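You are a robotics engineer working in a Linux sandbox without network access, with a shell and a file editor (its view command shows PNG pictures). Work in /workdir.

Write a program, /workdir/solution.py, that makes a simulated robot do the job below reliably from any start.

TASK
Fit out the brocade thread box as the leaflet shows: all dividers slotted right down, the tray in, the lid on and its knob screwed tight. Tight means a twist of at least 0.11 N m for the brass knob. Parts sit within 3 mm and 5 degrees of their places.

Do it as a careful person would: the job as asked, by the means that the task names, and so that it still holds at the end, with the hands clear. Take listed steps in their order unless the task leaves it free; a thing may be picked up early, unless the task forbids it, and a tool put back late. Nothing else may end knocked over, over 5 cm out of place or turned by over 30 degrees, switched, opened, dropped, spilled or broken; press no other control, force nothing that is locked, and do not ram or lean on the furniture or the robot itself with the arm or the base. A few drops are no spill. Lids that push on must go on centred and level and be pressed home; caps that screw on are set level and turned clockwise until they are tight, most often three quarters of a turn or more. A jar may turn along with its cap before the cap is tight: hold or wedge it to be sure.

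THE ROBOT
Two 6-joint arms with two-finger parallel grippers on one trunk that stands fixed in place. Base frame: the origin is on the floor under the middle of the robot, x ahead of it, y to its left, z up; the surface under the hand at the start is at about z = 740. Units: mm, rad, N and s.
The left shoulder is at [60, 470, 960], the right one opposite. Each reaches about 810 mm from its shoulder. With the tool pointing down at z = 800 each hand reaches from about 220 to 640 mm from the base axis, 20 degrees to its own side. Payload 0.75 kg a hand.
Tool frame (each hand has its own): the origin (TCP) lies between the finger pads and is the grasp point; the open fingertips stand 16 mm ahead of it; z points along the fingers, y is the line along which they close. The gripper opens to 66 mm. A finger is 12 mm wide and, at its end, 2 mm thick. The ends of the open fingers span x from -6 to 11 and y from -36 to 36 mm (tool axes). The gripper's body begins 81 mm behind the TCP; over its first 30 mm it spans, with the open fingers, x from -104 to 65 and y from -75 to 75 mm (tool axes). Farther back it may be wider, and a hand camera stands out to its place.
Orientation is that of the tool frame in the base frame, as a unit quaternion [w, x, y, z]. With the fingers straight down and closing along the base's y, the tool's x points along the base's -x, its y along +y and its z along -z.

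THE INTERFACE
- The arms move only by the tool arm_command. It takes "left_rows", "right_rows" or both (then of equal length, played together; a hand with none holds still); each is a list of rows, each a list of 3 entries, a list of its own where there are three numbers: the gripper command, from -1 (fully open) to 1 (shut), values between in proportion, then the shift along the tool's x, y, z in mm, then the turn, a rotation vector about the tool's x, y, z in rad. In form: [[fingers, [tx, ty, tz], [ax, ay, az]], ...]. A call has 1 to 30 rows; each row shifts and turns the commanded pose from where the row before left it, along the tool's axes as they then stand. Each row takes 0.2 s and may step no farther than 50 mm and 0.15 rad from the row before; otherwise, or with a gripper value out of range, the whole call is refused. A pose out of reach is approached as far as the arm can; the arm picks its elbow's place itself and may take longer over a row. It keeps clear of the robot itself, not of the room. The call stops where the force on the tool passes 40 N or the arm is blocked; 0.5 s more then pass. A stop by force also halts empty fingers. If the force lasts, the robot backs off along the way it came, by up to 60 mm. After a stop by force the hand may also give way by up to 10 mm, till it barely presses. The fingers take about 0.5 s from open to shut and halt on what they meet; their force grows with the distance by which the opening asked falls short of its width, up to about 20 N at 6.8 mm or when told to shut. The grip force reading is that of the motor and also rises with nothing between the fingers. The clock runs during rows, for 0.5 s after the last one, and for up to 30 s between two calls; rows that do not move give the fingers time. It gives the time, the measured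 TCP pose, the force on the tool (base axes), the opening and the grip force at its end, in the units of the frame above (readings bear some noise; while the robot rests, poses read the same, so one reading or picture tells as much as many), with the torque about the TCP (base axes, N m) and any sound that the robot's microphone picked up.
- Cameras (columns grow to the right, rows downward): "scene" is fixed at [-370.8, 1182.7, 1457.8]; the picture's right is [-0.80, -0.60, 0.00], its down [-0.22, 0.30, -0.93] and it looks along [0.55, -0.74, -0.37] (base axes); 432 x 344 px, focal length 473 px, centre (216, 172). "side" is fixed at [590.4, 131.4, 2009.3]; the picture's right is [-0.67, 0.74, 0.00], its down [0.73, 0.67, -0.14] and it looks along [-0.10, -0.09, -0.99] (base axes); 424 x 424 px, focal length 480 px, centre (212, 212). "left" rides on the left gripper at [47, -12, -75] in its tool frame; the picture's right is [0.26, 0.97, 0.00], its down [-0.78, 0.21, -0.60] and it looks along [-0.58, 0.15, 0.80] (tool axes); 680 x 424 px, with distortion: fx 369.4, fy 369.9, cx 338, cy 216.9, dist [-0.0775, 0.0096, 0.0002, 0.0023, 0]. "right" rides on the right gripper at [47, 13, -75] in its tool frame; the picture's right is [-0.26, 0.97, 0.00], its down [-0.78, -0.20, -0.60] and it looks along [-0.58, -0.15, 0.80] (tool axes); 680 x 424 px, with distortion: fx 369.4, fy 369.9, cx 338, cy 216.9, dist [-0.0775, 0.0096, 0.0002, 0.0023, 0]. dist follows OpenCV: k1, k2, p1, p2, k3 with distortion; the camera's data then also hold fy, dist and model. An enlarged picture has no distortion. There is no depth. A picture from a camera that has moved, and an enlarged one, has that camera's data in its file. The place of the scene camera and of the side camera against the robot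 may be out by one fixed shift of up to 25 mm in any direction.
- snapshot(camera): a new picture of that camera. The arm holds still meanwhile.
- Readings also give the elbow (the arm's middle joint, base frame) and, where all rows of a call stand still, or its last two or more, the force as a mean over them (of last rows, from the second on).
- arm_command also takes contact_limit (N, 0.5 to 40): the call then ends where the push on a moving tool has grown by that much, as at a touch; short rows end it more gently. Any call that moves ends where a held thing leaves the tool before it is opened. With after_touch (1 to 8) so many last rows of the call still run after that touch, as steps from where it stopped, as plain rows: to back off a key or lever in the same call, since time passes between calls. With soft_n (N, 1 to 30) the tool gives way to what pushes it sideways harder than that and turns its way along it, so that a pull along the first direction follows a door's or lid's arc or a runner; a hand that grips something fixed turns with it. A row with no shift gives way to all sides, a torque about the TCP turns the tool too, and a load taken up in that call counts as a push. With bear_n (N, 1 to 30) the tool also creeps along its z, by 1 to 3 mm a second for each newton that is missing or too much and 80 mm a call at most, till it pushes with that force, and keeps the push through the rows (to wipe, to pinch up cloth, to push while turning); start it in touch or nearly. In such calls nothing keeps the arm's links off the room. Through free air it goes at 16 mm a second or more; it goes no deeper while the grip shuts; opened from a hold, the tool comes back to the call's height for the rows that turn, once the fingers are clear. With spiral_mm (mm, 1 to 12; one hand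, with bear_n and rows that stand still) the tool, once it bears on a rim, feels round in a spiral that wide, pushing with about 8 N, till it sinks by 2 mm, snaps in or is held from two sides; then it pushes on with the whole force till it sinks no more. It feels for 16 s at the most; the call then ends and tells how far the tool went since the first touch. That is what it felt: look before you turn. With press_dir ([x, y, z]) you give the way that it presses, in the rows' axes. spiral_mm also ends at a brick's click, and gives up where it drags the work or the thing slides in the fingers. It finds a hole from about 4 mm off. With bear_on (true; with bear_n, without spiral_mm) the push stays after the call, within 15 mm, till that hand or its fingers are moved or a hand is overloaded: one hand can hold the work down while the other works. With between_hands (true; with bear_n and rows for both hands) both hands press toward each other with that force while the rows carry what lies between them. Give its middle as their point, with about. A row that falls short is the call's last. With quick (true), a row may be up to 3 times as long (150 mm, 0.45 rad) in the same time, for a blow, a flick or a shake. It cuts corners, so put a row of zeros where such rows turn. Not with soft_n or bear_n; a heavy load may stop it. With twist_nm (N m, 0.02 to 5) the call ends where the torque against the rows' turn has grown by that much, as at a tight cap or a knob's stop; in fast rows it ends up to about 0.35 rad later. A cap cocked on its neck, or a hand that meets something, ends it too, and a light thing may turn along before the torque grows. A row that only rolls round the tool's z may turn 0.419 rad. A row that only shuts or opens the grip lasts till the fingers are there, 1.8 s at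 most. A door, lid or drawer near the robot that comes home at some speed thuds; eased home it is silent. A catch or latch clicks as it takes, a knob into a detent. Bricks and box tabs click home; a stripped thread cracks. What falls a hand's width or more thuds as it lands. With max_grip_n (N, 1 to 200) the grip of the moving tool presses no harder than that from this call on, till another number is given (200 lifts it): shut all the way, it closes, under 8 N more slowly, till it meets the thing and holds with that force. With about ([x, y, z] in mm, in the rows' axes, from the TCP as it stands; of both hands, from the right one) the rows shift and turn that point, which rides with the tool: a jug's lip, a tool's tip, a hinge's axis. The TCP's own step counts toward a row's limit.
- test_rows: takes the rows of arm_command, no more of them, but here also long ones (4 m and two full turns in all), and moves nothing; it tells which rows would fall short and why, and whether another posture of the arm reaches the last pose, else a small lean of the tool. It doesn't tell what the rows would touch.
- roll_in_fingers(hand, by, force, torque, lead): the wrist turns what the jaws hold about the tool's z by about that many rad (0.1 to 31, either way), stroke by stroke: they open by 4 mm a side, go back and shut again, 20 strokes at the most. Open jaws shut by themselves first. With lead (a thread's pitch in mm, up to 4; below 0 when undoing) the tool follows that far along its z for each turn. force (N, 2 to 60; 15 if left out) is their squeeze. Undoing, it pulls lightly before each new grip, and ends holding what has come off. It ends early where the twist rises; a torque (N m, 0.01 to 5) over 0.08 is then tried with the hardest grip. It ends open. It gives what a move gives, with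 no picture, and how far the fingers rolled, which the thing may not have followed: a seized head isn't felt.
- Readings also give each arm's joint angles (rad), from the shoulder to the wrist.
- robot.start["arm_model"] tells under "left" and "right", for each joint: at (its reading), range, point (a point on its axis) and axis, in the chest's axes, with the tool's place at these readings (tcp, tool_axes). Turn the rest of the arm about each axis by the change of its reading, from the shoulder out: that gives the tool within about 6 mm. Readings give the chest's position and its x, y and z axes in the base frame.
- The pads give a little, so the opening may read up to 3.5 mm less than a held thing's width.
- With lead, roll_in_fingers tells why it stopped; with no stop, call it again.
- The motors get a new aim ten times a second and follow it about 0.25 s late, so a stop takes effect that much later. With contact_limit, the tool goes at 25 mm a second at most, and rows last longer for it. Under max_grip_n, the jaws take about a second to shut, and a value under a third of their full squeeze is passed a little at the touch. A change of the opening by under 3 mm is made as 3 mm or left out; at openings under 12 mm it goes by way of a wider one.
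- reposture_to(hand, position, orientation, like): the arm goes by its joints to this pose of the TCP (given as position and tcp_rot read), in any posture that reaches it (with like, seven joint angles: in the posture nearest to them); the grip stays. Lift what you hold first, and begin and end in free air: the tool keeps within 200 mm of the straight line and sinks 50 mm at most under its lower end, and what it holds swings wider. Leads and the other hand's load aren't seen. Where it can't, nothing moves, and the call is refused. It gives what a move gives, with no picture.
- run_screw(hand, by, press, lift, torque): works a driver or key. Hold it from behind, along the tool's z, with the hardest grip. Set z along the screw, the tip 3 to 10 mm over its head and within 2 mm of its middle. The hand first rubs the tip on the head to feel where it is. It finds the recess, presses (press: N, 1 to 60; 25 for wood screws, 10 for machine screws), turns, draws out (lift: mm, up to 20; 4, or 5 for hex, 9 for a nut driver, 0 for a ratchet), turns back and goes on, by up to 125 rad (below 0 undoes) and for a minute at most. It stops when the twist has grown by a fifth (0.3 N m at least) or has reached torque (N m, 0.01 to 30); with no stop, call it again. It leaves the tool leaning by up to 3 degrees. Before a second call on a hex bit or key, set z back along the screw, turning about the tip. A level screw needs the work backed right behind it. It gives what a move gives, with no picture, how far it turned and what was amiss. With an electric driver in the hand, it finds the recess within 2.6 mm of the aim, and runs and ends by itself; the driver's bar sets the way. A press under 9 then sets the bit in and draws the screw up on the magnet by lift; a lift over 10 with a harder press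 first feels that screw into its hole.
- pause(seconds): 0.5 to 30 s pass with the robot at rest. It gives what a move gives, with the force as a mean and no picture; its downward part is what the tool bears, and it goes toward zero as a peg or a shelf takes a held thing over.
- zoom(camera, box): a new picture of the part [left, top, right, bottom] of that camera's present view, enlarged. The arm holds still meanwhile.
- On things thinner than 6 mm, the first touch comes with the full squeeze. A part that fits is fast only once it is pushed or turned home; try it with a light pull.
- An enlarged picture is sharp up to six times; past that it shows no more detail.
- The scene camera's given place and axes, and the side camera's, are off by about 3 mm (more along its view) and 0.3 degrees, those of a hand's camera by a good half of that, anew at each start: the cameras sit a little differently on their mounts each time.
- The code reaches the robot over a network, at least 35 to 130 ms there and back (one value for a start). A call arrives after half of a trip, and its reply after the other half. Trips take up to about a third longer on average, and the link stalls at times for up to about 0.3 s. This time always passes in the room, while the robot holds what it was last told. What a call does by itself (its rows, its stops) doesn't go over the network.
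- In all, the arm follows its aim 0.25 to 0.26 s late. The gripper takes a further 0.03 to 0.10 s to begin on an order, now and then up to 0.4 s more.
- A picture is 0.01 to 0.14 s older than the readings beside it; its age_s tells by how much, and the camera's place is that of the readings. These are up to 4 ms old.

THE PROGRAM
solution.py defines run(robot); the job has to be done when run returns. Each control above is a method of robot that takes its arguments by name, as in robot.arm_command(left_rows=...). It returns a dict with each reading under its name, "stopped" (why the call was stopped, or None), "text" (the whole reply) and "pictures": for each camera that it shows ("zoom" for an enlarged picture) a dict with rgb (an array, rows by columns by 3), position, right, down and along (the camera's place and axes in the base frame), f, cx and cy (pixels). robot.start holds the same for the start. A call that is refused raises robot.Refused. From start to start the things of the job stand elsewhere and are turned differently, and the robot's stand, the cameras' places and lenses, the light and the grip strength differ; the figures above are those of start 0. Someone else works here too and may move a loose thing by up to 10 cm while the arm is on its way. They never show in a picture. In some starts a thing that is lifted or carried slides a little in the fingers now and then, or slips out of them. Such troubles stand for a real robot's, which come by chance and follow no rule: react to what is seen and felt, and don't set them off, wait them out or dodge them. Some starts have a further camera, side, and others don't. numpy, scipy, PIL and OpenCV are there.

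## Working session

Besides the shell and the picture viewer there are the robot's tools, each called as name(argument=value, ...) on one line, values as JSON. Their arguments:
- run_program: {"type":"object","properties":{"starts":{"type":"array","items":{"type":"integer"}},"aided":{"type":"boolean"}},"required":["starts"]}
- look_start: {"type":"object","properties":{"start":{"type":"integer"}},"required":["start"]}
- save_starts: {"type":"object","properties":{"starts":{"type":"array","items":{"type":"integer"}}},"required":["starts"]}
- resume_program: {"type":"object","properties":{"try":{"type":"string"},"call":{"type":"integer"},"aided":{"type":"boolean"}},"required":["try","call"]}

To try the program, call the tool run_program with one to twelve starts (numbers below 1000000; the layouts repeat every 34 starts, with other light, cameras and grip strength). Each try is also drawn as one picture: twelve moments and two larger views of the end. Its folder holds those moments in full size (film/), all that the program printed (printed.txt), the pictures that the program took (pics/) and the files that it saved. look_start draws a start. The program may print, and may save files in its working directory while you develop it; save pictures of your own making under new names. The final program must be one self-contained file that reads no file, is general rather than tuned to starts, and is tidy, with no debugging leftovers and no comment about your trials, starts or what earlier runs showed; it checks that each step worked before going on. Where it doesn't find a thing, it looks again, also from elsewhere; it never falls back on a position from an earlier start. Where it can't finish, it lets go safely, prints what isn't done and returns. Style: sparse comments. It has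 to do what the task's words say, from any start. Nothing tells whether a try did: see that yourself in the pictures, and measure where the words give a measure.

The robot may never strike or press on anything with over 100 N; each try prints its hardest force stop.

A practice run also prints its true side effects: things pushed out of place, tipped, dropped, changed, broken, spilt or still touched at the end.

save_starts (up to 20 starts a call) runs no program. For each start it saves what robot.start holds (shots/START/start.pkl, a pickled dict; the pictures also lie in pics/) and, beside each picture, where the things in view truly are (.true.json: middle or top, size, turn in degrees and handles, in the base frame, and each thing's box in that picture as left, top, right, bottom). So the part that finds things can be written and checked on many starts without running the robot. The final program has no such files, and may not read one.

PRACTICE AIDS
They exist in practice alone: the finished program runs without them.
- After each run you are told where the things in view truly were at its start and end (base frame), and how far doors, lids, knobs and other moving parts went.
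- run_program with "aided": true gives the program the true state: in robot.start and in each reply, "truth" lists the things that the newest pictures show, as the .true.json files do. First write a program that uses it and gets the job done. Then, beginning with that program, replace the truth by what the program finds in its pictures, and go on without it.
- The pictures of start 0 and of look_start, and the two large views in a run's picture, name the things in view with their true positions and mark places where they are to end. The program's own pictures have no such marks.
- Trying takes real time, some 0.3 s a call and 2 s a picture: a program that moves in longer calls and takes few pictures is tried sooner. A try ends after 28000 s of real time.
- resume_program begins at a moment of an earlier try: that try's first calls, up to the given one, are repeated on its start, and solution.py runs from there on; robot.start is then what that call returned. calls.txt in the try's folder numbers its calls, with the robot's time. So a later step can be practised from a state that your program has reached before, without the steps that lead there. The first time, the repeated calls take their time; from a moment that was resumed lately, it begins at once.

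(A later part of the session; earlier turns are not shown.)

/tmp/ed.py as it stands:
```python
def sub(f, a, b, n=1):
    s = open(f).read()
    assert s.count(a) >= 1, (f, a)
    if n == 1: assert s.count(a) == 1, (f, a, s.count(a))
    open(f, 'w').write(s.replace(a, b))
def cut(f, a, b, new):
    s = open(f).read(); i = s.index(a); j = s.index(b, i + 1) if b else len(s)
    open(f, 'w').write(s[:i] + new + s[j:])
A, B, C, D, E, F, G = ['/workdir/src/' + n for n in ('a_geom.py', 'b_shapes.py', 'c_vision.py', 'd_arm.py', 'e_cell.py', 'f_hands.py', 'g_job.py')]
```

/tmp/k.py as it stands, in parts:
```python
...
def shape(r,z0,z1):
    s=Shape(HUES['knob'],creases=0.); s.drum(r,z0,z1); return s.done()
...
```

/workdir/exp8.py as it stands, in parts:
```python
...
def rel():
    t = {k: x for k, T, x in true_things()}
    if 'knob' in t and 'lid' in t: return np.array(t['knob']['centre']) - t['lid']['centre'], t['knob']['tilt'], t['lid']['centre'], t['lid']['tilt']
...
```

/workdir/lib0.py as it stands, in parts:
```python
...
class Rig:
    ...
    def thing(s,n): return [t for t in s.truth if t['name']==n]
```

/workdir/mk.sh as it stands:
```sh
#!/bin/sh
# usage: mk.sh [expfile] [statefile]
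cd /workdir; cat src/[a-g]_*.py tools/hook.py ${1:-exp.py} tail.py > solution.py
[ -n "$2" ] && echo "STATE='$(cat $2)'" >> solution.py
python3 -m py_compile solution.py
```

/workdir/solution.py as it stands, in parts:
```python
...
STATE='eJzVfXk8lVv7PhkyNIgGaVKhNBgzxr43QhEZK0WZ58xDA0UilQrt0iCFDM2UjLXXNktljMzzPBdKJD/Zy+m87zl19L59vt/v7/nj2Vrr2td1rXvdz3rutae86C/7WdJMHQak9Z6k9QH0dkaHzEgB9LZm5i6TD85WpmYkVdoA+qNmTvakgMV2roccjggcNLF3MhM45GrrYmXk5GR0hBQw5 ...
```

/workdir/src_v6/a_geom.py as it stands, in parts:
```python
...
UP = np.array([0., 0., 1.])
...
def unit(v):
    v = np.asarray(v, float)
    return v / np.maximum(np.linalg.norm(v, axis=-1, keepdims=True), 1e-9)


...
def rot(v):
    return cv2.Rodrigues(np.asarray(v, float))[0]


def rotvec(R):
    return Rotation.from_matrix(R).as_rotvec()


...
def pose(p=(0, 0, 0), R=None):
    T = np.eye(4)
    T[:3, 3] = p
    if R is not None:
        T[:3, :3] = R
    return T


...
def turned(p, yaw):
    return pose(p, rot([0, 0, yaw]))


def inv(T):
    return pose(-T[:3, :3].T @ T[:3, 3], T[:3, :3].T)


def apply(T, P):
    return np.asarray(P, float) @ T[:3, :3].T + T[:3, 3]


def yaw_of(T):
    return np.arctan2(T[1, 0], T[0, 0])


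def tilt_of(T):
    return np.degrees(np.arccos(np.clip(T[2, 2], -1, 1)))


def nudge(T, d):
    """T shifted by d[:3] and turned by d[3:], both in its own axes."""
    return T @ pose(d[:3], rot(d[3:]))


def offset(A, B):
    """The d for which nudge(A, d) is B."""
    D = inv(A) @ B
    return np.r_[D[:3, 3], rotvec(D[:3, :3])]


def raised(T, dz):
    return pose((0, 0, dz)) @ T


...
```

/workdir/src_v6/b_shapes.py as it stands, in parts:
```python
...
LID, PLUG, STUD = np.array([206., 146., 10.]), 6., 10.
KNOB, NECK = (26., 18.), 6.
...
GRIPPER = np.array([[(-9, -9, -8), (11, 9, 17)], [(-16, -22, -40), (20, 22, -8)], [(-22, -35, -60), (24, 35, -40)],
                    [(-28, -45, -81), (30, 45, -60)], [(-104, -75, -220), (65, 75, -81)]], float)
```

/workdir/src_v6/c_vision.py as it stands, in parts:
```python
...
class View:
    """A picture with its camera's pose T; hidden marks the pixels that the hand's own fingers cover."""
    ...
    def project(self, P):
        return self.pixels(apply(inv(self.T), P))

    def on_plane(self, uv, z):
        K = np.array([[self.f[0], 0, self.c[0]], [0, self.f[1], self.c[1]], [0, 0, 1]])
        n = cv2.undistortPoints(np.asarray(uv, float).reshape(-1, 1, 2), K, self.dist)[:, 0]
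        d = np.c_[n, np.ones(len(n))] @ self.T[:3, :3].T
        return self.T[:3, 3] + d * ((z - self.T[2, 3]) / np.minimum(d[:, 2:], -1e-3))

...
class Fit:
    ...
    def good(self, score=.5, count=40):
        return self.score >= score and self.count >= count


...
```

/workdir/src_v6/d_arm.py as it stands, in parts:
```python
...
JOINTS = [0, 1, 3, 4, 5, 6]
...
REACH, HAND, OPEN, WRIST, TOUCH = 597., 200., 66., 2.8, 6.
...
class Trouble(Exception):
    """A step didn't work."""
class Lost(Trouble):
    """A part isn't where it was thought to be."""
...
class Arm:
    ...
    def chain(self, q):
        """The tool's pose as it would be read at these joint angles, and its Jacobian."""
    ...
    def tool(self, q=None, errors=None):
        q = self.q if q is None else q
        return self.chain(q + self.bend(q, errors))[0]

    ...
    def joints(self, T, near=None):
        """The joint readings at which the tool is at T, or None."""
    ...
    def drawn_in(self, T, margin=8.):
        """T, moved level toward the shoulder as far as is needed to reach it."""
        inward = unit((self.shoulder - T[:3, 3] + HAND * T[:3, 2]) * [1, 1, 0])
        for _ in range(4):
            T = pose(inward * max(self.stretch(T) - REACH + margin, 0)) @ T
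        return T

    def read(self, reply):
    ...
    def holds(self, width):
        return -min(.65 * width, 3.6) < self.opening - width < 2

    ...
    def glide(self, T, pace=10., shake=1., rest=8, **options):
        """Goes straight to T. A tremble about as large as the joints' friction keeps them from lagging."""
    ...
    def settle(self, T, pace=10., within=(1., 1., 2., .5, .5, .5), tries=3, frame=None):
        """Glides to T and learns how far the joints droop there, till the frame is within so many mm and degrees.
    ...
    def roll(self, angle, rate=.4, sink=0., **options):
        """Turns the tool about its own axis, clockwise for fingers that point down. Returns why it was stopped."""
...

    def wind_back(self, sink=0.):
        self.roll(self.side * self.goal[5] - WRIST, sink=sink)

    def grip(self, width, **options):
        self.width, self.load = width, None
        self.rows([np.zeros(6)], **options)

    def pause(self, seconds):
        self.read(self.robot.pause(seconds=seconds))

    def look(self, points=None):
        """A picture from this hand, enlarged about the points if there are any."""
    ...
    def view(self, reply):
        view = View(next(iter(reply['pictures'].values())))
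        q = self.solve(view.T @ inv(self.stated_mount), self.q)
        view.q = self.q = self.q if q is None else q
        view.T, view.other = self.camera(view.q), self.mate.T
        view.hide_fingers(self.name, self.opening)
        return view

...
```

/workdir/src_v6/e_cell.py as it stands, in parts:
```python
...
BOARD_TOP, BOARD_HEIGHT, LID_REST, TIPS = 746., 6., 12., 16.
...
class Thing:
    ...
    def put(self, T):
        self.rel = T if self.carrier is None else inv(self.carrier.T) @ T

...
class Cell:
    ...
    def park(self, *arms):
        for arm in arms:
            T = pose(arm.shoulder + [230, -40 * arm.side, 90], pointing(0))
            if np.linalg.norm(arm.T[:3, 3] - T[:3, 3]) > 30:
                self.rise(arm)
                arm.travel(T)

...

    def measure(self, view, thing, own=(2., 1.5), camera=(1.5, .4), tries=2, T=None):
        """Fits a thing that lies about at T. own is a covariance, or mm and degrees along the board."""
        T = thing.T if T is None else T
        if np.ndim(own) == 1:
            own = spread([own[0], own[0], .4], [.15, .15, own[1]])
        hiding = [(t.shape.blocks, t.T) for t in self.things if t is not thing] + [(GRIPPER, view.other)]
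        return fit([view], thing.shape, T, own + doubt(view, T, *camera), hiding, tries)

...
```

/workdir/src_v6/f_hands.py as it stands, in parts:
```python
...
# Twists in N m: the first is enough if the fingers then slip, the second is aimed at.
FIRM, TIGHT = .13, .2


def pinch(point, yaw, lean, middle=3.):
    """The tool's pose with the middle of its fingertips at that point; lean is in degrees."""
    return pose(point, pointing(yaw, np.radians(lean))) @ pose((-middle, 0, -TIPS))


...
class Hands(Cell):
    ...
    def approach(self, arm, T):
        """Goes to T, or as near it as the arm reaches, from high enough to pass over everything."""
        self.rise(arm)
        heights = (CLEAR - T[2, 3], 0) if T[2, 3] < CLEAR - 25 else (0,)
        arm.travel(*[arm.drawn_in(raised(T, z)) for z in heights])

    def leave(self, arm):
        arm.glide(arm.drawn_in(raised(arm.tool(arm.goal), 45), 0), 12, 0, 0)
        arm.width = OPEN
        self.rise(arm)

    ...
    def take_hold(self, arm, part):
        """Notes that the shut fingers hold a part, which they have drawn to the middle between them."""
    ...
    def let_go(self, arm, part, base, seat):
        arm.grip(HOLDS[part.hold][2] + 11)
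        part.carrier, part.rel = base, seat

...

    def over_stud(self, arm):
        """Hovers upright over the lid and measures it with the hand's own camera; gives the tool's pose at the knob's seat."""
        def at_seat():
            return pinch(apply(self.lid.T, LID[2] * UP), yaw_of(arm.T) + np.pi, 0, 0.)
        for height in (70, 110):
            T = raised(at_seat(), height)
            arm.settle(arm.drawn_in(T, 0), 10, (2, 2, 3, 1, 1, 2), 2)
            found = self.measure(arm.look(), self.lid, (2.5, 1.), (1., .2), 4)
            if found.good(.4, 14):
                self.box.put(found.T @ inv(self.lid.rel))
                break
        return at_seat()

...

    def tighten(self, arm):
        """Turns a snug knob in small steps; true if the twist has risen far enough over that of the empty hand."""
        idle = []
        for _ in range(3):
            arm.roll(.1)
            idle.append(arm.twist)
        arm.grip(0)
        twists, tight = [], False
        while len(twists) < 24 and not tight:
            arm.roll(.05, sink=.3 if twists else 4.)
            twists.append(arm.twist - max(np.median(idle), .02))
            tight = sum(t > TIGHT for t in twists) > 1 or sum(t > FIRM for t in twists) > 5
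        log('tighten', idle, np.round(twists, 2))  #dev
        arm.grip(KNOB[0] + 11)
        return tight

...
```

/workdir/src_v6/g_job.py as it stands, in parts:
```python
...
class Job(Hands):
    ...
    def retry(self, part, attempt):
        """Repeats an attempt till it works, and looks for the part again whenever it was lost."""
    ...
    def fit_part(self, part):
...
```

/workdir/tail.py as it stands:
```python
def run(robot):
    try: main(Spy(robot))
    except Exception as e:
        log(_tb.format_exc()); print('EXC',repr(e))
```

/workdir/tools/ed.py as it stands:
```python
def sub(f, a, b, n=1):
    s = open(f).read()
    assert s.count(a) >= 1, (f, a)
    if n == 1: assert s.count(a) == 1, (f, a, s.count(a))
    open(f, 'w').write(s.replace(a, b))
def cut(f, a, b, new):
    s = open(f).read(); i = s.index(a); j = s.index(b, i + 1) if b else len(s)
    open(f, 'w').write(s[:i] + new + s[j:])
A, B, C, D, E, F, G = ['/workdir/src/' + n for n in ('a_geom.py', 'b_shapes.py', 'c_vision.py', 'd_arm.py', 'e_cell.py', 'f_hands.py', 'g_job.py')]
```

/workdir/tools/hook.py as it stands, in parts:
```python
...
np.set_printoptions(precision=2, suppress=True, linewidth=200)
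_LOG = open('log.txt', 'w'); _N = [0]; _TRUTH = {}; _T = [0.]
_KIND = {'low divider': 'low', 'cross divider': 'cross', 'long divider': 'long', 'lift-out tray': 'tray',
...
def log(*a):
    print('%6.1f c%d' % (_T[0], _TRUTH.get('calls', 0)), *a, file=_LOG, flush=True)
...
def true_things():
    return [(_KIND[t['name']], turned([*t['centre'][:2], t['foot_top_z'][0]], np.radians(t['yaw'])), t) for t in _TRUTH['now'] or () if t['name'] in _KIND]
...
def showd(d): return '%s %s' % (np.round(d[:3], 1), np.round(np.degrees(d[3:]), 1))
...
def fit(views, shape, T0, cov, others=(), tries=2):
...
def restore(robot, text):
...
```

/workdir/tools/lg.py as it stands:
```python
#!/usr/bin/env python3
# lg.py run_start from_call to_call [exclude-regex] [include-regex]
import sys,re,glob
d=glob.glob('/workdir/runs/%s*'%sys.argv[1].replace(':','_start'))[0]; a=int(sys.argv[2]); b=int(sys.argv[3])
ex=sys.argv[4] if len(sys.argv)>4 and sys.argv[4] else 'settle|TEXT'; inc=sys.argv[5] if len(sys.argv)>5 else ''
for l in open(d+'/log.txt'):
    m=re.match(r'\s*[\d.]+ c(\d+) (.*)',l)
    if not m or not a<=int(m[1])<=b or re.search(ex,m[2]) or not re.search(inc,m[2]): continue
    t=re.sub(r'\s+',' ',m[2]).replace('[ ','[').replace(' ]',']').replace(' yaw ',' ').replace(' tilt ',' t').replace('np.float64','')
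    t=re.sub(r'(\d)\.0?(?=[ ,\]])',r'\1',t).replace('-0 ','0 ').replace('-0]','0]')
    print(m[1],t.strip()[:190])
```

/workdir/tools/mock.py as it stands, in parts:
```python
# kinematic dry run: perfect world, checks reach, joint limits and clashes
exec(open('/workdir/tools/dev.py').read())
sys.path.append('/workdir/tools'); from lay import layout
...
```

```bash
cd /workdir && cat > /tmp/e.py <<'EOF'
exec(open('/workdir/tools/ed.py').read())
sub(D, '''    def wind_back(self, sink=0.):
        self.roll(self.side * self.goal[5] - WRIST, sink=sink)
''', '''    def wind(self, angle):
        """Rolls the wrist to that angle from its middle."""
        self.roll(self.side * self.goal[5] + angle)
''')
sub(E, '''        hiding = [(t.shape.blocks, t.T) for t in self.things if t is not thing] + [(GRIPPER, view.other)]
        return fit([view], thing.shape,''', '''        hiding = [(t.shape.blocks, t.T) for t in self.things if t is not thing] + [(GRIPPER, view.other)]
        return fit([view, *more], thing.shape,''')
sub(E, 'tries=2, T=None):', 'tries=2, T=None, more=()):')
cut(F, '    def over_stud(self, arm):', '    def tighten(self, arm):', '''    def over_lid(self, arm, p):
        """The upright pose, at the wrist's present angle, in which the hand holds a knob that stands at p."""
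        return pinch(p + NECK * UP, yaw_of(arm.tool(arm.goal)) + np.pi, 0, 0.)

    def true_up(self, arm, knob, lid):
        """Stands the knob on the lid and pinches it crosswise, which leaves it upright and in the middle of the hand."""
        spot = apply(lid.T, LID[2] * UP) + 36 * unit((arm.shoulder - lid.p) * [1, 1, 0])
        arm.wind(0.)
        T = self.over_lid(arm, spot)
        arm.settle(raised(T, 24), 10, (2, 2, 3, 1, 1, 2), 2)
        arm.settle(raised(T, 7), 6, (1, 1, 1.5, .5, .5, 2))
        arm.glide(raised(T, -4), 1.5)
        tell(self, arm, 'stood')  #dev
        for angle in (0., np.pi / 2):
            self.let_go(arm, knob, lid, inv(lid.T) @ turned(np.r_[knob.p[:2], spot[2]], 0))
            arm.wind(angle)
            arm.settle(self.over_lid(arm, knob.p), 3, (.7, .7, 1, .5, .5, 2), 4)
            arm.grip(0)
            log('pinch', arm.opening, showd(offset(self.over_lid(arm, knob.p), arm.T)))  #dev
            self.take_hold(arm, knob)

    def find_stud(self, arm, lid):
        """Measures the lid with the hand's own camera, at four angles of the wrist."""
        arm.settle(arm.drawn_in(self.over_lid(arm, lid.p + 90 * UP), 0), 10, (2, 2, 3, 1, 1, 2), 2)
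        views = []
        for angle in (2.4, .8, -.8, -2.4):
            arm.wind(angle)
            arm.pause(.6)
            views.append(arm.look())
        for v in views: self.measure(v, lid, (2.5, 1.), (1., .2), 4)  #dev
        found = self.measure(views[0], lid, (2.5, 1.), (1., .2), 4, more=views[1:])
        if found.good(.35, 40):
            self.box.put(turned(np.r_[found.T[:2, 3], lid.p[2]], yaw_of(found.T)) @ inv(lid.rel))

    def tug(self, arm, knob, lid):
        """Lifts the knob a little and tells from the lid's pattern whether the lid has come along."""
        before = arm.look()
        z0 = arm.T[2, 3]  #dev
        arm.glide(raised(arm.T, 5), 1.5)
        after = arm.look()
        a, b = (view.smooth.mean(2).astype(np.uint8) for view in (before, after))
        mask = 1 - cv2.dilate(before.hidden, np.ones((25, 25), np.uint8))
        cv2.circle(mask, np.int32(after.project(apply(knob.T, 12 * UP))).tolist(), 90, 0, -1)
        spots = cv2.goodFeaturesToTrack(a, 200, .05, 8, mask=mask)[:, 0]
        P = before.on_plane(spots, lid.p[2] + LID[2])
        flow, due = cv2.calcOpticalFlowPyrLK(a, b, spots, None)[0] - spots, after.project(P) - spots
        on_lid = (np.abs(apply(inv(lid.T), P)[:, :2]) < LID[:2] / 2 - 5).all(1)
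        shares = ((flow * due).sum(1) / (due * due).sum(1))[on_lid]
        log('tug', len(shares), 'lift %.1f' % (arm.T[2, 3] - z0), np.percentile(shares, [10, 50, 90]), arm.force)  #dev
        return np.median(shares) < .5

    def start_thread(self, arm, knob, lid):
        """Lowers the knob over the stud till a light pull shows that the thread has caught."""
        for aside in ASIDES:
            self.true_up(arm, knob, lid)
            arm.glide(raised(arm.T, 25), 5, 0, 0)
            self.find_stud(arm, lid)
            T = self.over_lid(arm, apply(lid.T, (*aside, LID[2])))
            T = pose(apply(T, (0, 0, TIPS + NECK)) - apply(T, knob.rel[:3, 3])) @ T
            arm.settle(raised(T, STUD + 12), 6, (.7, .7, 1.5, .5, .5, 2))
            arm.settle(raised(T, STUD + 3), 2, (.4, .4, 1.2, .5, .5, 2), 6)
            tell(self, arm, 'over')  #dev
            arm.glide(raised(T, 4), 1.5)
            tell(self, arm, 'down')  #dev
            if self.tug(arm, knob, lid):
                return arm.glide(raised(T, 5), 1.5)
            arm.glide(raised(T, 24), 4, rest=4)
        raise Trouble('the knob does not start on its stud')

    def screw_on(self, arm, knob, lid, seat):
        """Sets the knob on its stud, runs it down in strokes and tightens it."""
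        self.approach(arm, lid.T @ raised(seat, 65) @ inv(knob.rel))
        self.start_thread(arm, knob, lid)
        tell(self, arm, 'caught')  #dev
        p = np.r_[knob.p[:2], lid.p[2] + LID[2] + 1]
        self.let_go(arm, knob, lid, seat)
        arm.wind(-WRIST)
        grasp = self.over_lid(arm, p)
        arm.settle(grasp, 5, (.7, .7, 1.5, .5, .5, 2), 5)
        for _ in range(12):
            arm.grip(0)
            if not arm.holds(KNOB[0]):
                raise Lost('the knob has come off its stud')
            snug = arm.roll(2 * WRIST, .3, 3., twist_nm=.06)
            log('stroke', snug, arm.opening, arm.twist, arm.force, np.round(arm.T[:3, 3] - grasp[:3, 3], 1))  #dev
            arm.grip(KNOB[0] + 11)
            arm.wind(-WRIST)
            arm.settle(grasp, 5, (1, 1, 1.5, .5, .5, 2), 2)
            if snug:
                if self.tighten(arm):
                    return self.leave(arm)
                arm.wind(-WRIST)
                arm.settle(grasp, 5, (1, 1, 1.5, .5, .5, 2), 2)
        raise Lost('the knob does not get tight')

''')
sub(F, "FIRM, TIGHT = .13, .2\n", "FIRM, TIGHT = .13, .2\n# Where the knob is tried on its stud, in mm from where that is seen.\nASIDES = ((0, 0), (0, 0), (1.5, 0), (-1.5, 0), (0, 1.5), (0, -1.5), (0, 0))\n")
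EOF
python3 /tmp/e.py && cat >> tools/hook.py <<'EOF'
def tell(c, arm, s):
    t = None
    if _TRUTH.get('now'):
        arm.look()
        t = {k: x for k, T, x in true_things()}
        t = (np.array(t['knob']['centre']) - t['lid']['centre'], t['knob']['tilt'], t['lid']['centre'], t['lid']['tilt']) if 'knob' in t and 'lid' in t else None
    log('KNOB', s, np.round(c.knob.p - apply(c.lid.T, LID[2] * UP), 1), 't%.1f' % tilt_of(c.knob.T), arm.force, arm.opening, 'true', t)
EOF
grep -n "wind_back" src/*.py; cat > exp_knob.py <<'EOF'
def main(robot):
    c = restore(robot, STATE)
    try: c.retry(c.knob, lambda: c.fit_part(c.knob))
    except Trouble: log(_tb.format_exc()); print('trouble')
    tell(c, c.left, 'end')
EOF
./mk.sh exp_knob.py runs/038_start141/state0507.b64
```

```text
(no output)
```

resume_program(try="038_start141", call=507, aided=true)

```text
start 141: the program ran to its end; ended at 1390 s after 171 calls; force stops 0; side effects: none; picture: runs/040_start141/film.png
truly, at the start (base frame, mm): low divider middle [465.0, 300.0, 757.0], turned -90.0 degrees; cross divider middle [505.0, 300.0, 766.0], turned -90.0 degrees; low divider middle [545.0, 300.0, 757.0], turned -90.0 degrees; cross divider middle [585.0, 300.0, 766.0], turned -90.0 degrees; long divider middle [625.0, 300.0, 766.0], turned -90.0 degrees; low divider middle [665.0, 300.0, 757.0], turned -90.0 degrees; cross divider middle [705.0, 300.0, 766.0], turned -90.0 degrees; long divider middle [745.0, 300.0, 766.0], turned -90.0 degrees; lift-out tray middle [515.0, -220.0, 759.0], turned -87.0 degrees; brocade lid middle [695.0, -220.0, 768.0], turned -92.0 degrees; brass knob middle [466.0, -52.0, 755.0], turned -17.0 degrees; brocade thread box middle [625.0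, 40.0, 785.0], turned -90.0 degrees; cartonnage board middle [605.0, 40.0, 749.0], turned -90.0 degrees
truly, at the end (base frame, mm): brocade lid middle [381.0, 67.0, 828.0], turned -96.0 degrees; brass knob middle [381.0, 67.0, 838.0], turned -70.0 degrees; brocade thread box middle [381.0, 68.0, 785.0], turned -96.0 degrees; cartonnage board middle [513.0, 132.0, 749.0], turned -84.0 degrees
```

```bash
cd /workdir && python3 tools/lg.py 040:141 0 900 'TEXT|STOPPED' | sed 's/array//g' | cut -c1-170
```

```text
507 ===== knob left cost 1 lean 0
511 fit v097 knob 0.91/34/34 [363.7 254 744.9] 0.2 t0 step [-2.8 -0.8 0.1] [0 0 0.3] true [360, 256] 746 -16 0
514 fit v098 knob 0.75/33/34 [363.1 254.3 744.2] 0.2 t0 step [-0.7 0.4 -0.6] [0 0 0] true [360, 256] 746 -16 0
516 settle 0 [2.5 -2.1 2.5] [-0.6 -0.4 0.4] [0 0.3 -0.2]
517 settle 1 [-0.4 -1.2 0.5] [-0.4 -0.2 -0.2] [-0.5 0.2 -0.9]
518 settle 2 [-0.1 -0.5 0.5] [0.1 0 0.2] [1.3 0.3 -1.2]
519 settle 0 [0.6 -0.3 0.4] [-0.1 -0.2 0.1] [0.2 -0.2 -0.3]
519 at grasp [-0.6 0.2 -0.4] [-0.1 -0.3 -0.1]
520 shut 25.2 [1.3 -0.3 0.6]
521 lift 25.2 [-0.5 -0.3 -0.5] [0 -0.1 0.3] [-0.3 0 0.1]
523 fit v099 knob 0.48/21/34 [362.7 254.6 764.7] 0 t0.2 step [-0.3 0.1 -0.1] [0 0 0] true [359, 256] 766 -16 0
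527 settle 0 [0.6 4.2 -3.8] [0.7 0 0] [-1 1.4 -2.5]
528 settle 1 [-1.3 0.4 -0.5] [0.2 0.1 -0.3] [0.1 -0.2 0]
529 settle 0 [0 -0.5 0.9] [-0.1 -0.1 -0.2] [1.3 -2.5 -0.1]
531 KNOB stood [-22.5 26.8 -0.8] t0.2 [1 -1.6 3] 25.2 true (([-24, 26, 10]), 0, [380, 70, 828], 0)
534 settle 0 [0.4 0.6 -1.8] [0.1 -0.1 0] [1 0 -0.5]
535 settle 1 [-0.5 0.3 1] [0.1 0.2 -0.1] [0.6 -1.4 -0.3]
536 pinch 25.2 [0.4 -0.2 -1.1] [0.1 0.1 0.1]
539 settle 0 [-1.9 0.4 -0.5] [0.1 0.3 -0.1] [-0.2 0.2 -0.4]
540 settle 1 [-0.9 -0.7 0.6] [0.1 -0.1 0.1] [-0.1 0 -0.1]
541 settle 2 [1.3 -0.8 0.1] [-0.1 0 -0.1] [1.5 -2.5 -0.4]
542 settle 3 [1.2 -1.2 2.7] [-0.4 -0.3 0.2] [-0.9 1.2 -0.6]
543 pinch 25.2 [0.4 1.4 -2.7] [-0.3 0 -0.2]
545 settle 0 [-0.4 0.4 -0.1] [0.1 0 -0.2] [1.3 -2.8 -0.8]
557 fit v101 lid 0.91/27/27 [380.1 69 817] 83.9 t0 step [1.2 0 0.4] [0 0 -0.1] true [380, 70] 818 -95 0
557 fit v102 lid 0.61/15/24 [381.1 67.7 816.1] 84 t0 step [0 -1 -0.4] [0 0 0.1] true [380, 70] 818 -95 0
557 fit v103 lid 0.89/25/27 [380.2 68.6 817.3] 83.8 t0 step [0.9 0 0.7] [0 0 -0.1] true [380, 70] 818 -95 0
557 fit v104 lid 0.55/14/24 [380.6 67.7 817] 83.9 t0 step [0 -0.6 0.4] [0 0 -0.1] true [380, 70] 818 -95 0
557 fit v101 lid 0.74/81/101 [380.7 68.8 817.1] 83.9 t0.1 step [1.1 -0.6 0.5] [0 -0.1 0] true [380, 70] 818 -95 0
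558 settle 0 [0 0.8 -0.5] [0.1 0.1 0] [-0.9 1.4 -2.2]
559 settle 1 [0.6 -0.4 2] [-0.1 -0.1 0.1] [-2.4 1.9 -0.6]
560 settle 2 [-0.5 0.3 -2.3] [0.2 0 -0.2] [1.4 -1.3 -0.8]
561 settle 0 [-0.3 -0.3 0] [-0.1 0.1 -0.1] [0.8 -2.1 0]
562 KNOB over [-0.1 -1.3 13] t0.5 [0.8 -2.1 0] 25.2 true (([0, -1, 23]), 0, [380, 70, 828], 0)
564 KNOB down [0.5 -2.2 7.2] t0.7 [-1.6 2.7 -0.8] 25.2 true (([1, -1, 19]), 1, [380, 70, 828], 0)
567 tug 183 lift 4.2 [0.94 1.12 1.33] [1.1 -0.4 -1.1]
570 settle 0 [0.4 -0.4 0] [0 -0.1 0] [1.5 -0.9 -1.3]
571 settle 0 [0.3 0.1 1.1] [-0.1 0 -0.1] [-0.2 0.7 -1.3]
573 KNOB stood [-20.3 25.4 -3] t0.7 [2 -2.5 3.8] 24.8 true (([-21, 25, 10]), 0, [380, 70, 828], 0)
576 settle 0 [0.6 -1.3 0.7] [-0.3 0 0.2] [2.7 -2.9 -0.7]
577 settle 1 [-0.8 1.3 -1.7] [0.2 0 -0.1] [0.4 -0.3 -0.9]
578 settle 2 [0.5 -0.5 2.3] [0 0 -0.1] [0.1 -1.3 -0.1]
579 settle 3 [1 1.5 -0.1] [0.2 0.1 0] [0.6 -0.2 0]
580 pinch 24.8 [-0.1 1.6 0.3] [-0.1 0 0]
583 settle 0 [-0.8 -0.1 -1.3] [0 0.2 0.2] [1.3 -2 0.2]
584 settle 1 [0 0.7 0.2] [0.1 -0.2 0.1] [-0.7 0.9 -0.2]
585 settle 2 [0.5 0 0.8] [0 -0.1 0] [0.7 -1.2 -0.2]
586 pinch 24.8 [0.5 0.4 -0.8] [-0.1 0.1 -0.1]
588 settle 0 [0.2 0.9 0.9] [0 -0.1 -0.2] [-0.9 1.1 -0.6]
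600 fit v110 lid 0.89/26/27 [380.7 68.9 816.9] 83.9 t0 step [0.1 0 0.4] [0 0 0] true [380, 70] 818 -95 0
600 fit v111 lid 0.65/16/23 [381.1 68.8 815.8] 84 t0 step [0.1 -0.4 -0.8] [0 0 0.1] true [380, 70] 818 -95 0
600 fit v112 lid 0.90/25/27 [380.7 68.4 817.2] 83.9 t0 step [-0.3 0 0.6] [0 0 0] true [380, 70] 818 -95 0
600 fit v113 lid 0.53/14/24 [380.6 68.8 817.2] 83.8 t0 step [0 0.1 0.6] [0 0 -0.1] true [380, 70] 818 -95 0
600 fit v110 lid 0.71/80/102 [380.6 68.7 817] 84 t0 step [-0.1 0.1 0.4] [0 0 0.1] true [380, 70] 818 -95 0
601 settle 0 [-0.5 0.2 0.8] [0.1 0 -0.1] [0.3 0.3 0.1]
602 settle 0 [0.7 0.7 -0.3] [-0.1 0.1 0] [-1.4 1.2 -2]
603 settle 1 [-0.9 -1.4 3.5] [-0.1 0 0] [-1.7 2.6 -1]
604 settle 2 [-0.3 0.8 -1.6] [0.3 0 -0.2] [-1.6 1.5 -0.8]
605 settle 3 [0 0 -2.1] [0.2 0 0.1] [-0.8 1.7 -1.6]
606 settle 4 [-0.5 -0.2 -1.7] [0.1 0.3 -0.1] [-0.3 2.1 -0.7]
607 settle 5 [0.8 0.2 0.5] [-0.1 -0.1 -0.1] [-0.8 1.3 -0.9]
608 KNOB over [0.8 -1 13.6] t0.5 [-0.8 1.3 -0.9] 24.8 true (([1, 0, 24]), 0, [380, 70, 828], 0)
610 KNOB down [0 -1.7 6.7] t0.5 [0.9 -1.2 -2.3] 24.8 true (([0, 0, 16]), 0, [381, 69, 829], 0)
613 tug 183 lift 2.1 [-0.06 0 0.09] [1.9 -3 -2.7]
615 KNOB caught [-1.1 -1.3 6.1] t0.2 [0.3 -0.6 -2.4] 24.8 true (([0, 0, 17]), 0, [380, 69, 828], 0)
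618 settle 0 [-0.6 -1.2 1.5] [-0.2 0.1 -0.2] [-1.7 1 -0.3]
619 settle 1 [1.4 -0.2 2.1] [-0.1 -0.2 0.2] [-1.1 0.4 -1.3]
620 settle 2 [0.1 -0.5 -0.4] [-0.1 -0.1 -0.1] [1.4 -2.8 -0.2]
622 stroke None 24.8 -0.02 [0.4 -0.2 0] [1.2 0.6 -1.6]
625 settle 0 [-1 1.1 -1.6] [0.2 0 -0.1] [-0.9 1.3 -0.3]
626 settle 1 [0.3 -0.7 -1] [-0.1 -0.2 0] [0.4 0.1 0]
628 stroke None 24.5 0.05 [1.9 -1.1 1.4] [1.7 -0.8 -1.8]
631 settle 0 [0.2 -1 -1.2] [-0.1 -0.1 0] [2.2 -3.3 0]
633 stroke None 24.5 0 [1.1 -0.3 0.3] [1.4 0.2 -1.9]
636 settle 0 [0.9 0.7 -1] [0 -0.1 0.3] [2.3 -1.9 -1.1]
638 stroke None 25.2 0.02 [-2.1 2.7 -0.4] [0.6 0.6 -2]
641 settle 0 [0.1 0.7 -3] [0.1 -0.1 -0.1] [0.9 -0.1 -0.9]
642 settle 1 [0.2 -1 2] [-0.1 0.1 0.1] [-1.2 0.9 0]
644 stroke None 24.5 0.06 [0.5 0.7 1.2] [1.7 -0.9 0.9]
647 settle 0 [-0.4 -1 0] [-0.2 0 0.1] [-0.2 -0.4 -0.7]
649 stroke None 24.8 0 [0.4 -0.3 2.1] [0.1 -0.8 -1.1]
652 settle 0 [-0.9 0.2 -3.1] [0 0.1 -0.2] [2.2 -2.1 0.2]
653 settle 1 [0.6 -0.7 1.5] [-0.1 0 -0.1] [1.5 -3.5 -0.5]
655 stroke stopped in row 15 (left hand): the torque grew by the amount asked; the commanded pose is now the measured one 25.2 -0.02 [1.5 -1.3 1.8] [0 -1 0.5]
658 settle 0 [0 -0.3 8.7] [-0.1 0.3 0.8] [-0.8 1.7 -0.1]
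659 settle 1 [0.7 -0.9 4.1] [-0.1 -0.2 0] [-0.6 0.4 0.1]
674 tighten [0.01, -0.01, 0] [0.06 0.06 0.11 0.08 0.12 0.17 0.14 0.17 0.15 0.19 0.18]
678 KNOB end [0 0 0] t0 [0.7 0.1 -2.2] 65.9 true (([0, 0, 10]), 0, [381, 67, 828], 0)
```

```bash
cd /workdir && cat > /tmp/c.py <<'EOF'
exec(open('/workdir/tools/dev.py').read())
import base64, zlib
exec(open('/workdir/tools/hook.py').read().replace("open('log.txt', 'w')", "open('/dev/null','w')"))
class R: pass
c = restore(R(), open('/workdir/runs/038_start141/state0507.b64').read())
for a in c.arms: print(a.name, a.stated_mount[:3,3], a.mount[:3,3], a.errors[10:13])
J = pickle.load(open('/workdir/runs/040_start141/joints.pkl','rb'))
a = c.left
Q = np.array([j[2] for j in J if j[0]=='left'])
for f in sorted(glob.glob('/workdir/runs/040_start141/v*.pkl')):
    d = pickle.load(open(f,'rb')); i = np.linalg.norm(Q-d['q'],axis=1).argmin()
    print(f[-8:], i, showd(offset(a.chain(Q[i])[0], a.chain(d['q'])[0])), 'base', a.chain(d['q'])[0][:3,3]-a.chain(Q[i])[0][:3,3])
EOF
python3 /tmp/c.py
```

```text
left [ 46.89 -12.94 -75.92] [ 48.9  -14.73 -75.29] [-0.26 -0.17  0.48]
right [ 47.3   11.98 -75.33] [ 47.87  13.52 -76.98] [-0.1   0.08  0.03]
v097.pkl 0 [-0.4  0.1 -0.1] [-0.  -0.   0.1] base [ 0.37 -0.06  0.12]
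v098.pkl 1 [-0.  -0.1  0.1] [-0.  0. -0.] base [-0.03 -0.1  -0.13]
v099.pkl 8 [-0.2  0.4 -0. ] [ 0.  -0.  -0.1] base [0.47 0.16 0.03]
v100.pkl 15 [-0.3  0.3 -0.2] [-0.1 -0.   0. ] base [ 0.45 -0.05  0.23]
v101.pkl 30 [ 1.1  0.9 -0.1] [0.1 0.3 0. ] base [ 0.96 -1.05  0.06]
v102.pkl 61 [-1.9 -0.7  1.2] [0.1 0.1 0. ] base [-0.92 -1.8  -1.18]
v103.pkl 32 [-0.2 -0.1 -0.5] [ 0.1 -0.1 -0.1] base [ 0.2  -0.14  0.5 ]
v104.pkl 33 [ 1.  -0.1 -0.1] [ 0.2  0.2 -0.1] base [ 0.08 -0.98  0.07]
v105.pkl 70 [ 1.2  0.8 -1.4] [0.  0.1 0.2] base [-0.82 -1.13  1.41]
v106.pkl 38 [ 1.2 -0.2  0.1] [ 0.2  0.1 -0.1] base [ 0.18 -1.2  -0.06]
v107.pkl 38 [ 1.2 -0.2  0.1] [ 0.2  0.1 -0.1] base [ 0.18 -1.2  -0.06]
v108.pkl 39 [0.5 0.  0.1] [0.2 0.1 0.1] base [-0.07 -0.45 -0.09]
v109.pkl 44 [-0.4  0.5 -0.1] [-0.1 -0.1  0. ] base [0.68 0.06 0.04]
v110.pkl 60 [ 1.1  0.9 -0.2] [-0.1  0.2  0. ] base [ 0.99 -1.06  0.15]
v111.pkl 61 [-0.3  1.1 -0.1] [-0.2  0.  -0.1] base [ 1.08 -0.4   0.12]
v112.pkl 62 [-0.2 -0.2 -0.2] [ 0.1 -0.1 -0. ] base [ 0.16 -0.16  0.24]
v113.pkl 63 [ 0.9 -0.1 -0.1] [ 0.2  0.1 -0.1] base [ 0.09 -0.88  0.14]
v114.pkl 70 [ 1.1  0.1 -0.1] [ 0.2  0.1 -0. ] base [-0.15 -1.06  0.08]
v115.pkl 71 [ 0.9 -0.2  0.2] [0.2 0.2 0.1] base [ 0.2  -0.95 -0.23]
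v116.pkl 71 [ 0.9 -0.2  0.2] [0.2 0.2 0.1] base [ 0.2  -0.96 -0.24]
v117.pkl 71 [ 1.4 -0.  -1.8] [0.2 0.1 0.1] base [ 0.04 -1.35  1.82]
v118.pkl 73 [ 1.  -0.  -0.1] [0.1 0.1 0. ] base [-0.   -1.01  0.07]
v119.pkl 135 [ 0.8 -0.1 -0.1] [0.1 0.  0. ] base [-0.31 -0.72  0.08]
```

```bash
cd /workdir && cat > /tmp/c.py <<'EOF'
exec(open('/workdir/tools/dev.py').read())
exec(open('/workdir/tools/hook.py').read().replace("open('log.txt', 'w')", "open('/dev/null','w')"))
class R: pass
for run in ('038_start141','038_start144','038_start146'):
  c = restore(R(), open(sorted(glob.glob('/workdir/runs/%s/state*.b64'%run))[0]).read())
  J = pickle.load(open('/workdir/runs/%s/joints.pkl'%run,'rb'))
  V=[pickle.load(open(f,'rb')) for f in sorted(glob.glob('/workdir/runs/%s/v*.pkl'%run))]
  for a in c.arms:
    Q = np.array([j[2] for j in J if j[0]==a.name]); P=[]
    for d in V:
        if d['hand']!=a.name: continue
        i = np.linalg.norm(Q-d['q'],axis=1).argmin()
        P.append((a.chain(Q[i])[0], View({**d['pic'],'rgb':np.zeros((8,8,3))}).T))
    def res(x,full=True):
        out=[]
        for T,C in P:
            U=pose(T[:3,3]+x[:3]*full, rot(x[3:6]*1e-2*full)@T[:3,:3]); M=nudge(a.stated_mount,np.r_[x[6:9],x[9:]*1e-2])
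            d=offset(U,C@inv(M)); out.append(np.r_[d[:3],d[3:]*200])
        return np.array(out)
    x=least_squares(lambda x:np.r_[res(x).ravel(),x*.02],np.zeros(12),loss='soft_l1',f_scale=.2).x
    print(run,a.name,len(P),'raw',np.median(np.abs(res(np.zeros(12))),0),'fit',np.median(np.abs(res(x)),0),'\n   b',x[:3],np.degrees(x[3:6]*1e-2),'m',nudge(a.stated_mount,np.r_[x[6:9],x[9:]*1e-2])[:3,3])
EOF
python3 /tmp/c.py; grep -m3 -n "snapshot\|zoom" runs/040_start141/calls.txt; cat start0/pics/000_left.json; ls runs/040_start141/pics | head -3
```

```text
038_start141 left 71 raw [0.33 0.25 0.18 0.21 0.21 0.11] fit [0.19 0.13 0.15 0.12 0.18 0.07] 
   b [ 0.34 -0.42  0.75] [-0.03 -0.12 -0.02] m [ 47.08 -12.53 -75.42]
038_start141 right 55 raw [0.42 0.4  0.39 0.36 0.61 0.13] fit [0.45 0.28 0.37 0.27 0.65 0.17] 
   b [-0.43 -0.63  0.97] [ 0.01 -0.08  0.05] m [ 46.77  12.49 -74.65]
038_start144 left 55 raw [0.3  0.42 0.24 0.13 0.19 0.22] fit [0.21 0.09 0.19 0.1  0.19 0.12] 
   b [-0.51  0.51  0.85] [ 0.03 -0.07 -0.01] m [ 47.05 -12.47 -75.3 ]
038_start144 right 73 raw [0.31 0.3  0.46 0.28 0.33 0.2 ] fit [0.22 0.19 0.32 0.11 0.29 0.15] 
   b [ 0.39  0.44 -0.06] [ 0.07 -0.05 -0.09] m [ 47.17  12.39 -75.69]
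038_start146 left 57 raw [0.42 0.35 0.26 0.23 0.21 0.16] fit [0.23 0.15 0.18 0.12 0.17 0.13] 
   b [0.75 0.36 1.08] [-0.04 -0.11 -0.08] m [ 47.08 -12.57 -75.41]
038_start146 right 49 raw [0.34 0.37 0.34 0.26 0.53 0.25] fit [0.25 0.3  0.61 0.11 0.5  0.13] 
   b [ 0.55 -0.87  0.62] [-0.01 -0.11 -0.12] m [ 46.88  12.34 -75.15]
4:4 8.0 s snapshot
7:7 11.5 s snapshot
10:10 15.3 s snapshot
{"position": [260.3, 725.7, 1129.0], "right": [-0.2586, 0.9658, -0.0155], "down": [0.787, 0.2199, 0.5764], "along": [0.5601, 0.137, -0.817], "f": 369.4, "cx": 338.0, "cy": 216.9, "fy": 369.9, "dist": [-0.0775, 0.0096, 0.0002, 0.0023, 0], "model": "radial", "age_s": 0.095}564_zoom.json
564_zoom.png
568_zoom.json
```

```bash
cd /workdir && cat > exp9.py <<'EOF'
def main(robot):
    c = restore(robot, STATE); a = c.left
    r = robot.snapshot(camera='left'); log(list(r.keys())); log(r['text'])
    r = robot.zoom(camera='left', box=[100,100,400,300]); log(list(r.keys())); log(r['text'])
    c.park(c.right, c.left)
    for ang in (2.4, .8, -.8, -2.4, .8):
        a.wind(ang)
        for k in range(3):
            r = _TRUTH['reply'] if k == 0 else robot.pause(seconds=.6)
            a.read(r); T = a.chain(a.q)[0]
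            if k: 
                v = View(robot.snapshot(camera='left')['pictures']['left']); U = v.T @ inv(a.stated_mount)
            log(ang, k, r['left_position'], r['left_tcp_rot'], r['left_joint angles'], *([np.round(U[:3, 3] - T[:3, 3], 2), np.round(np.degrees(rotvec(U[:3,:3] @ T[:3,:3].T)), 2)] if k else []), np.round(a.chain(np.array(r['left_joint angles'])[JOINTS])[0][:3,3]-T[:3,3],2))
EOF
./mk.sh exp9.py runs/038_start141/state0507.b64
```

```text
(no output)
```

resume_program(try="038_start141", call=507, aided=false)

```text
start 141: the program ran to its end; ended at 1082 s after 28 calls; force stops 0; side effects: none; picture: runs/041_start141/film.png
truly, at the start (base frame, mm): low divider middle [465.0, 300.0, 757.0], turned -90.0 degrees; cross divider middle [505.0, 300.0, 766.0], turned -90.0 degrees; low divider middle [545.0, 300.0, 757.0], turned -90.0 degrees; cross divider middle [585.0, 300.0, 766.0], turned -90.0 degrees; long divider middle [625.0, 300.0, 766.0], turned -90.0 degrees; low divider middle [665.0, 300.0, 757.0], turned -90.0 degrees; cross divider middle [705.0, 300.0, 766.0], turned -90.0 degrees; long divider middle [745.0, 300.0, 766.0], turned -90.0 degrees; lift-out tray middle [515.0, -220.0, 759.0], turned -87.0 degrees; brocade lid middle [695.0, -220.0, 768.0], turned -92.0 degrees; brass knob middle [466.0, -52.0, 755.0], turned -17.0 degrees; brocade thread box middle [625.0, 40.0, 785.0], turned -90.0 degrees; cartonnage board middle [605.0, 40.0, 749.0], turned -90.0 degrees
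truly, at the end (base frame, mm): brocade lid middle [380.0, 70.0, 828.0], turned -95.0 degrees; brass knob middle [360.0, 256.0, 755.0], turned -16.0 degrees
```

```bash
cd /workdir && cut -c1-400 runs/041_start141/log.txt
```

```text
   0.0 c508 ['stopped', 'text', 'taken', 'pictures']
   0.0 c508 taken
   0.0 c509 ['stopped', 'text', '2.03 times; it has an f, cx and cy of its own', 'pictures']
   0.0 c509 2.03 times; it has an f, cx and cy of its own
1061.5 c511 2.4 0 [278.5, 427.4, 1048.8] [0.023, 0.956, 0.292, -0.008] [0.148, -0.457, 0.0, 2.053, 0.049, 1.539, -2.402] [-0.22 -0.11 -0.41]
1062.7 c513 2.4 1 [278.5, 427.5, 1048.7] [0.023, 0.956, 0.292, -0.008] [0.148, -0.457, 0.0, 2.053, 0.049, 1.539, -2.403] [ 0.92 -0.61  0.21] [-0.03 -0.25 -0.01] [-0.22 -0.21 -0.31]
1064.1 c515 2.4 2 [278.5, 427.5, 1048.7] [0.023, 0.956, 0.292, -0.008] [0.148, -0.457, 0.0, 2.053, 0.049, 1.539, -2.403] [ 0.93 -0.6   0.2 ] [-0.03 -0.26 -0.02] [-0.22 -0.21 -0.31]
1065.7 c516 0.8 0 [278.9, 426.8, 1048.3] [0.012, 0.463, 0.886, -0.024] [0.147, -0.456, 0.0, 2.053, 0.052, 1.539, -0.819] [-0.44  0.11 -0.1 ]
1067.0 c518 0.8 1 [278.9, 426.7, 1048.4] [0.011, 0.463, 0.886, -0.025] [0.147, -0.456, 0.0, 2.051, 0.052, 1.539, -0.817] [0.47 0.18 0.24] [ 0.03 -0.16  0.06] [-0.03  0.15  0.4 ]
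1068.3 c520 0.8 2 [279.0, 426.7, 1048.5] [0.011, 0.463, 0.886, -0.025] [0.147, -0.456, 0.0, 2.051, 0.052, 1.539, -0.817] [0.38 0.18 0.25] [ 0.02 -0.17  0.07] [-0.13  0.15  0.3 ]
1070.1 c521 -0.8 0 [279.1, 427.0, 1048.5] [-0.009, -0.316, 0.948, -0.025] [0.147, -0.456, 0.0, 2.051, 0.052, 1.539, 0.785] [-0.25 -0.01  0.29]
1071.3 c523 -0.8 1 [279.1, 427.0, 1048.5] [-0.009, -0.317, 0.948, -0.025] [0.147, -0.454, 0.0, 2.051, 0.052, 1.539, 0.789] [-0.15 -0.26  0.22] [-0.06 -0.09 -0.07] [-0.07 -0.04 -0.15]
1072.7 c525 -0.8 2 [279.2, 427.0, 1048.6] [-0.008, -0.317, 0.948, -0.025] [0.147, -0.454, 0.0, 2.051, 0.052, 1.539, 0.789] [-0.14 -0.26  0.12] [-0.09  0.01 -0.07] [-0.17 -0.04 -0.25]
1074.3 c526 -2.4 0 [279.1, 427.0, 1048.6] [0.023, 0.899, -0.438, 0.011] [0.147, -0.454, 0.0, 2.051, 0.052, 1.539, 2.379] [-0.21 -0.05 -0.25]
1075.5 c528 -2.4 1 [279.2, 427.0, 1048.7] [0.024, 0.899, -0.436, 0.011] [0.147, -0.454, 0.0, 2.051, 0.052, 1.539, 2.382] [ 0.04 -0.81  0.08] [-0.07 -0.15 -0.03] [-0.31 -0.06 -0.35]
1076.8 c530 -2.4 2 [279.3, 427.0, 1048.7] [0.024, 0.899, -0.436, 0.011] [0.147, -0.454, 0.0, 2.049, 0.052, 1.539, 2.382] [-0.03 -0.81  0.16] [-0.07 -0.17 -0.03] [ 0.   -0.12  0.25]
1079.4 c531 0.8 0 [279.4, 426.4, 1048.8] [0.013, 0.457, 0.889, -0.023] [0.148, -0.454, 0.0, 2.051, 0.051, 1.538, -0.801] [-0.17  0.38 -0.46]
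1080.6 c533 0.8 1 [279.4, 426.4, 1048.7] [0.013, 0.457, 0.889, -0.023] [0.15, -0.454, 0.0, 2.051, 0.051, 1.538, -0.803] [0.57 0.17 0.27] [0.01 0.   0.02] [-0.26 -0.06 -0.36]
1082.0 c535 0.8 2 [279.3, 426.5, 1048.8] [0.013, 0.457, 0.889, -0.023] [0.15, -0.454, 0.0, 2.051, 0.051, 1.538, -0.803] [0.69 0.07 0.17] [ 0.01 -0.01  0.02] [-0.16 -0.16 -0.46]
```

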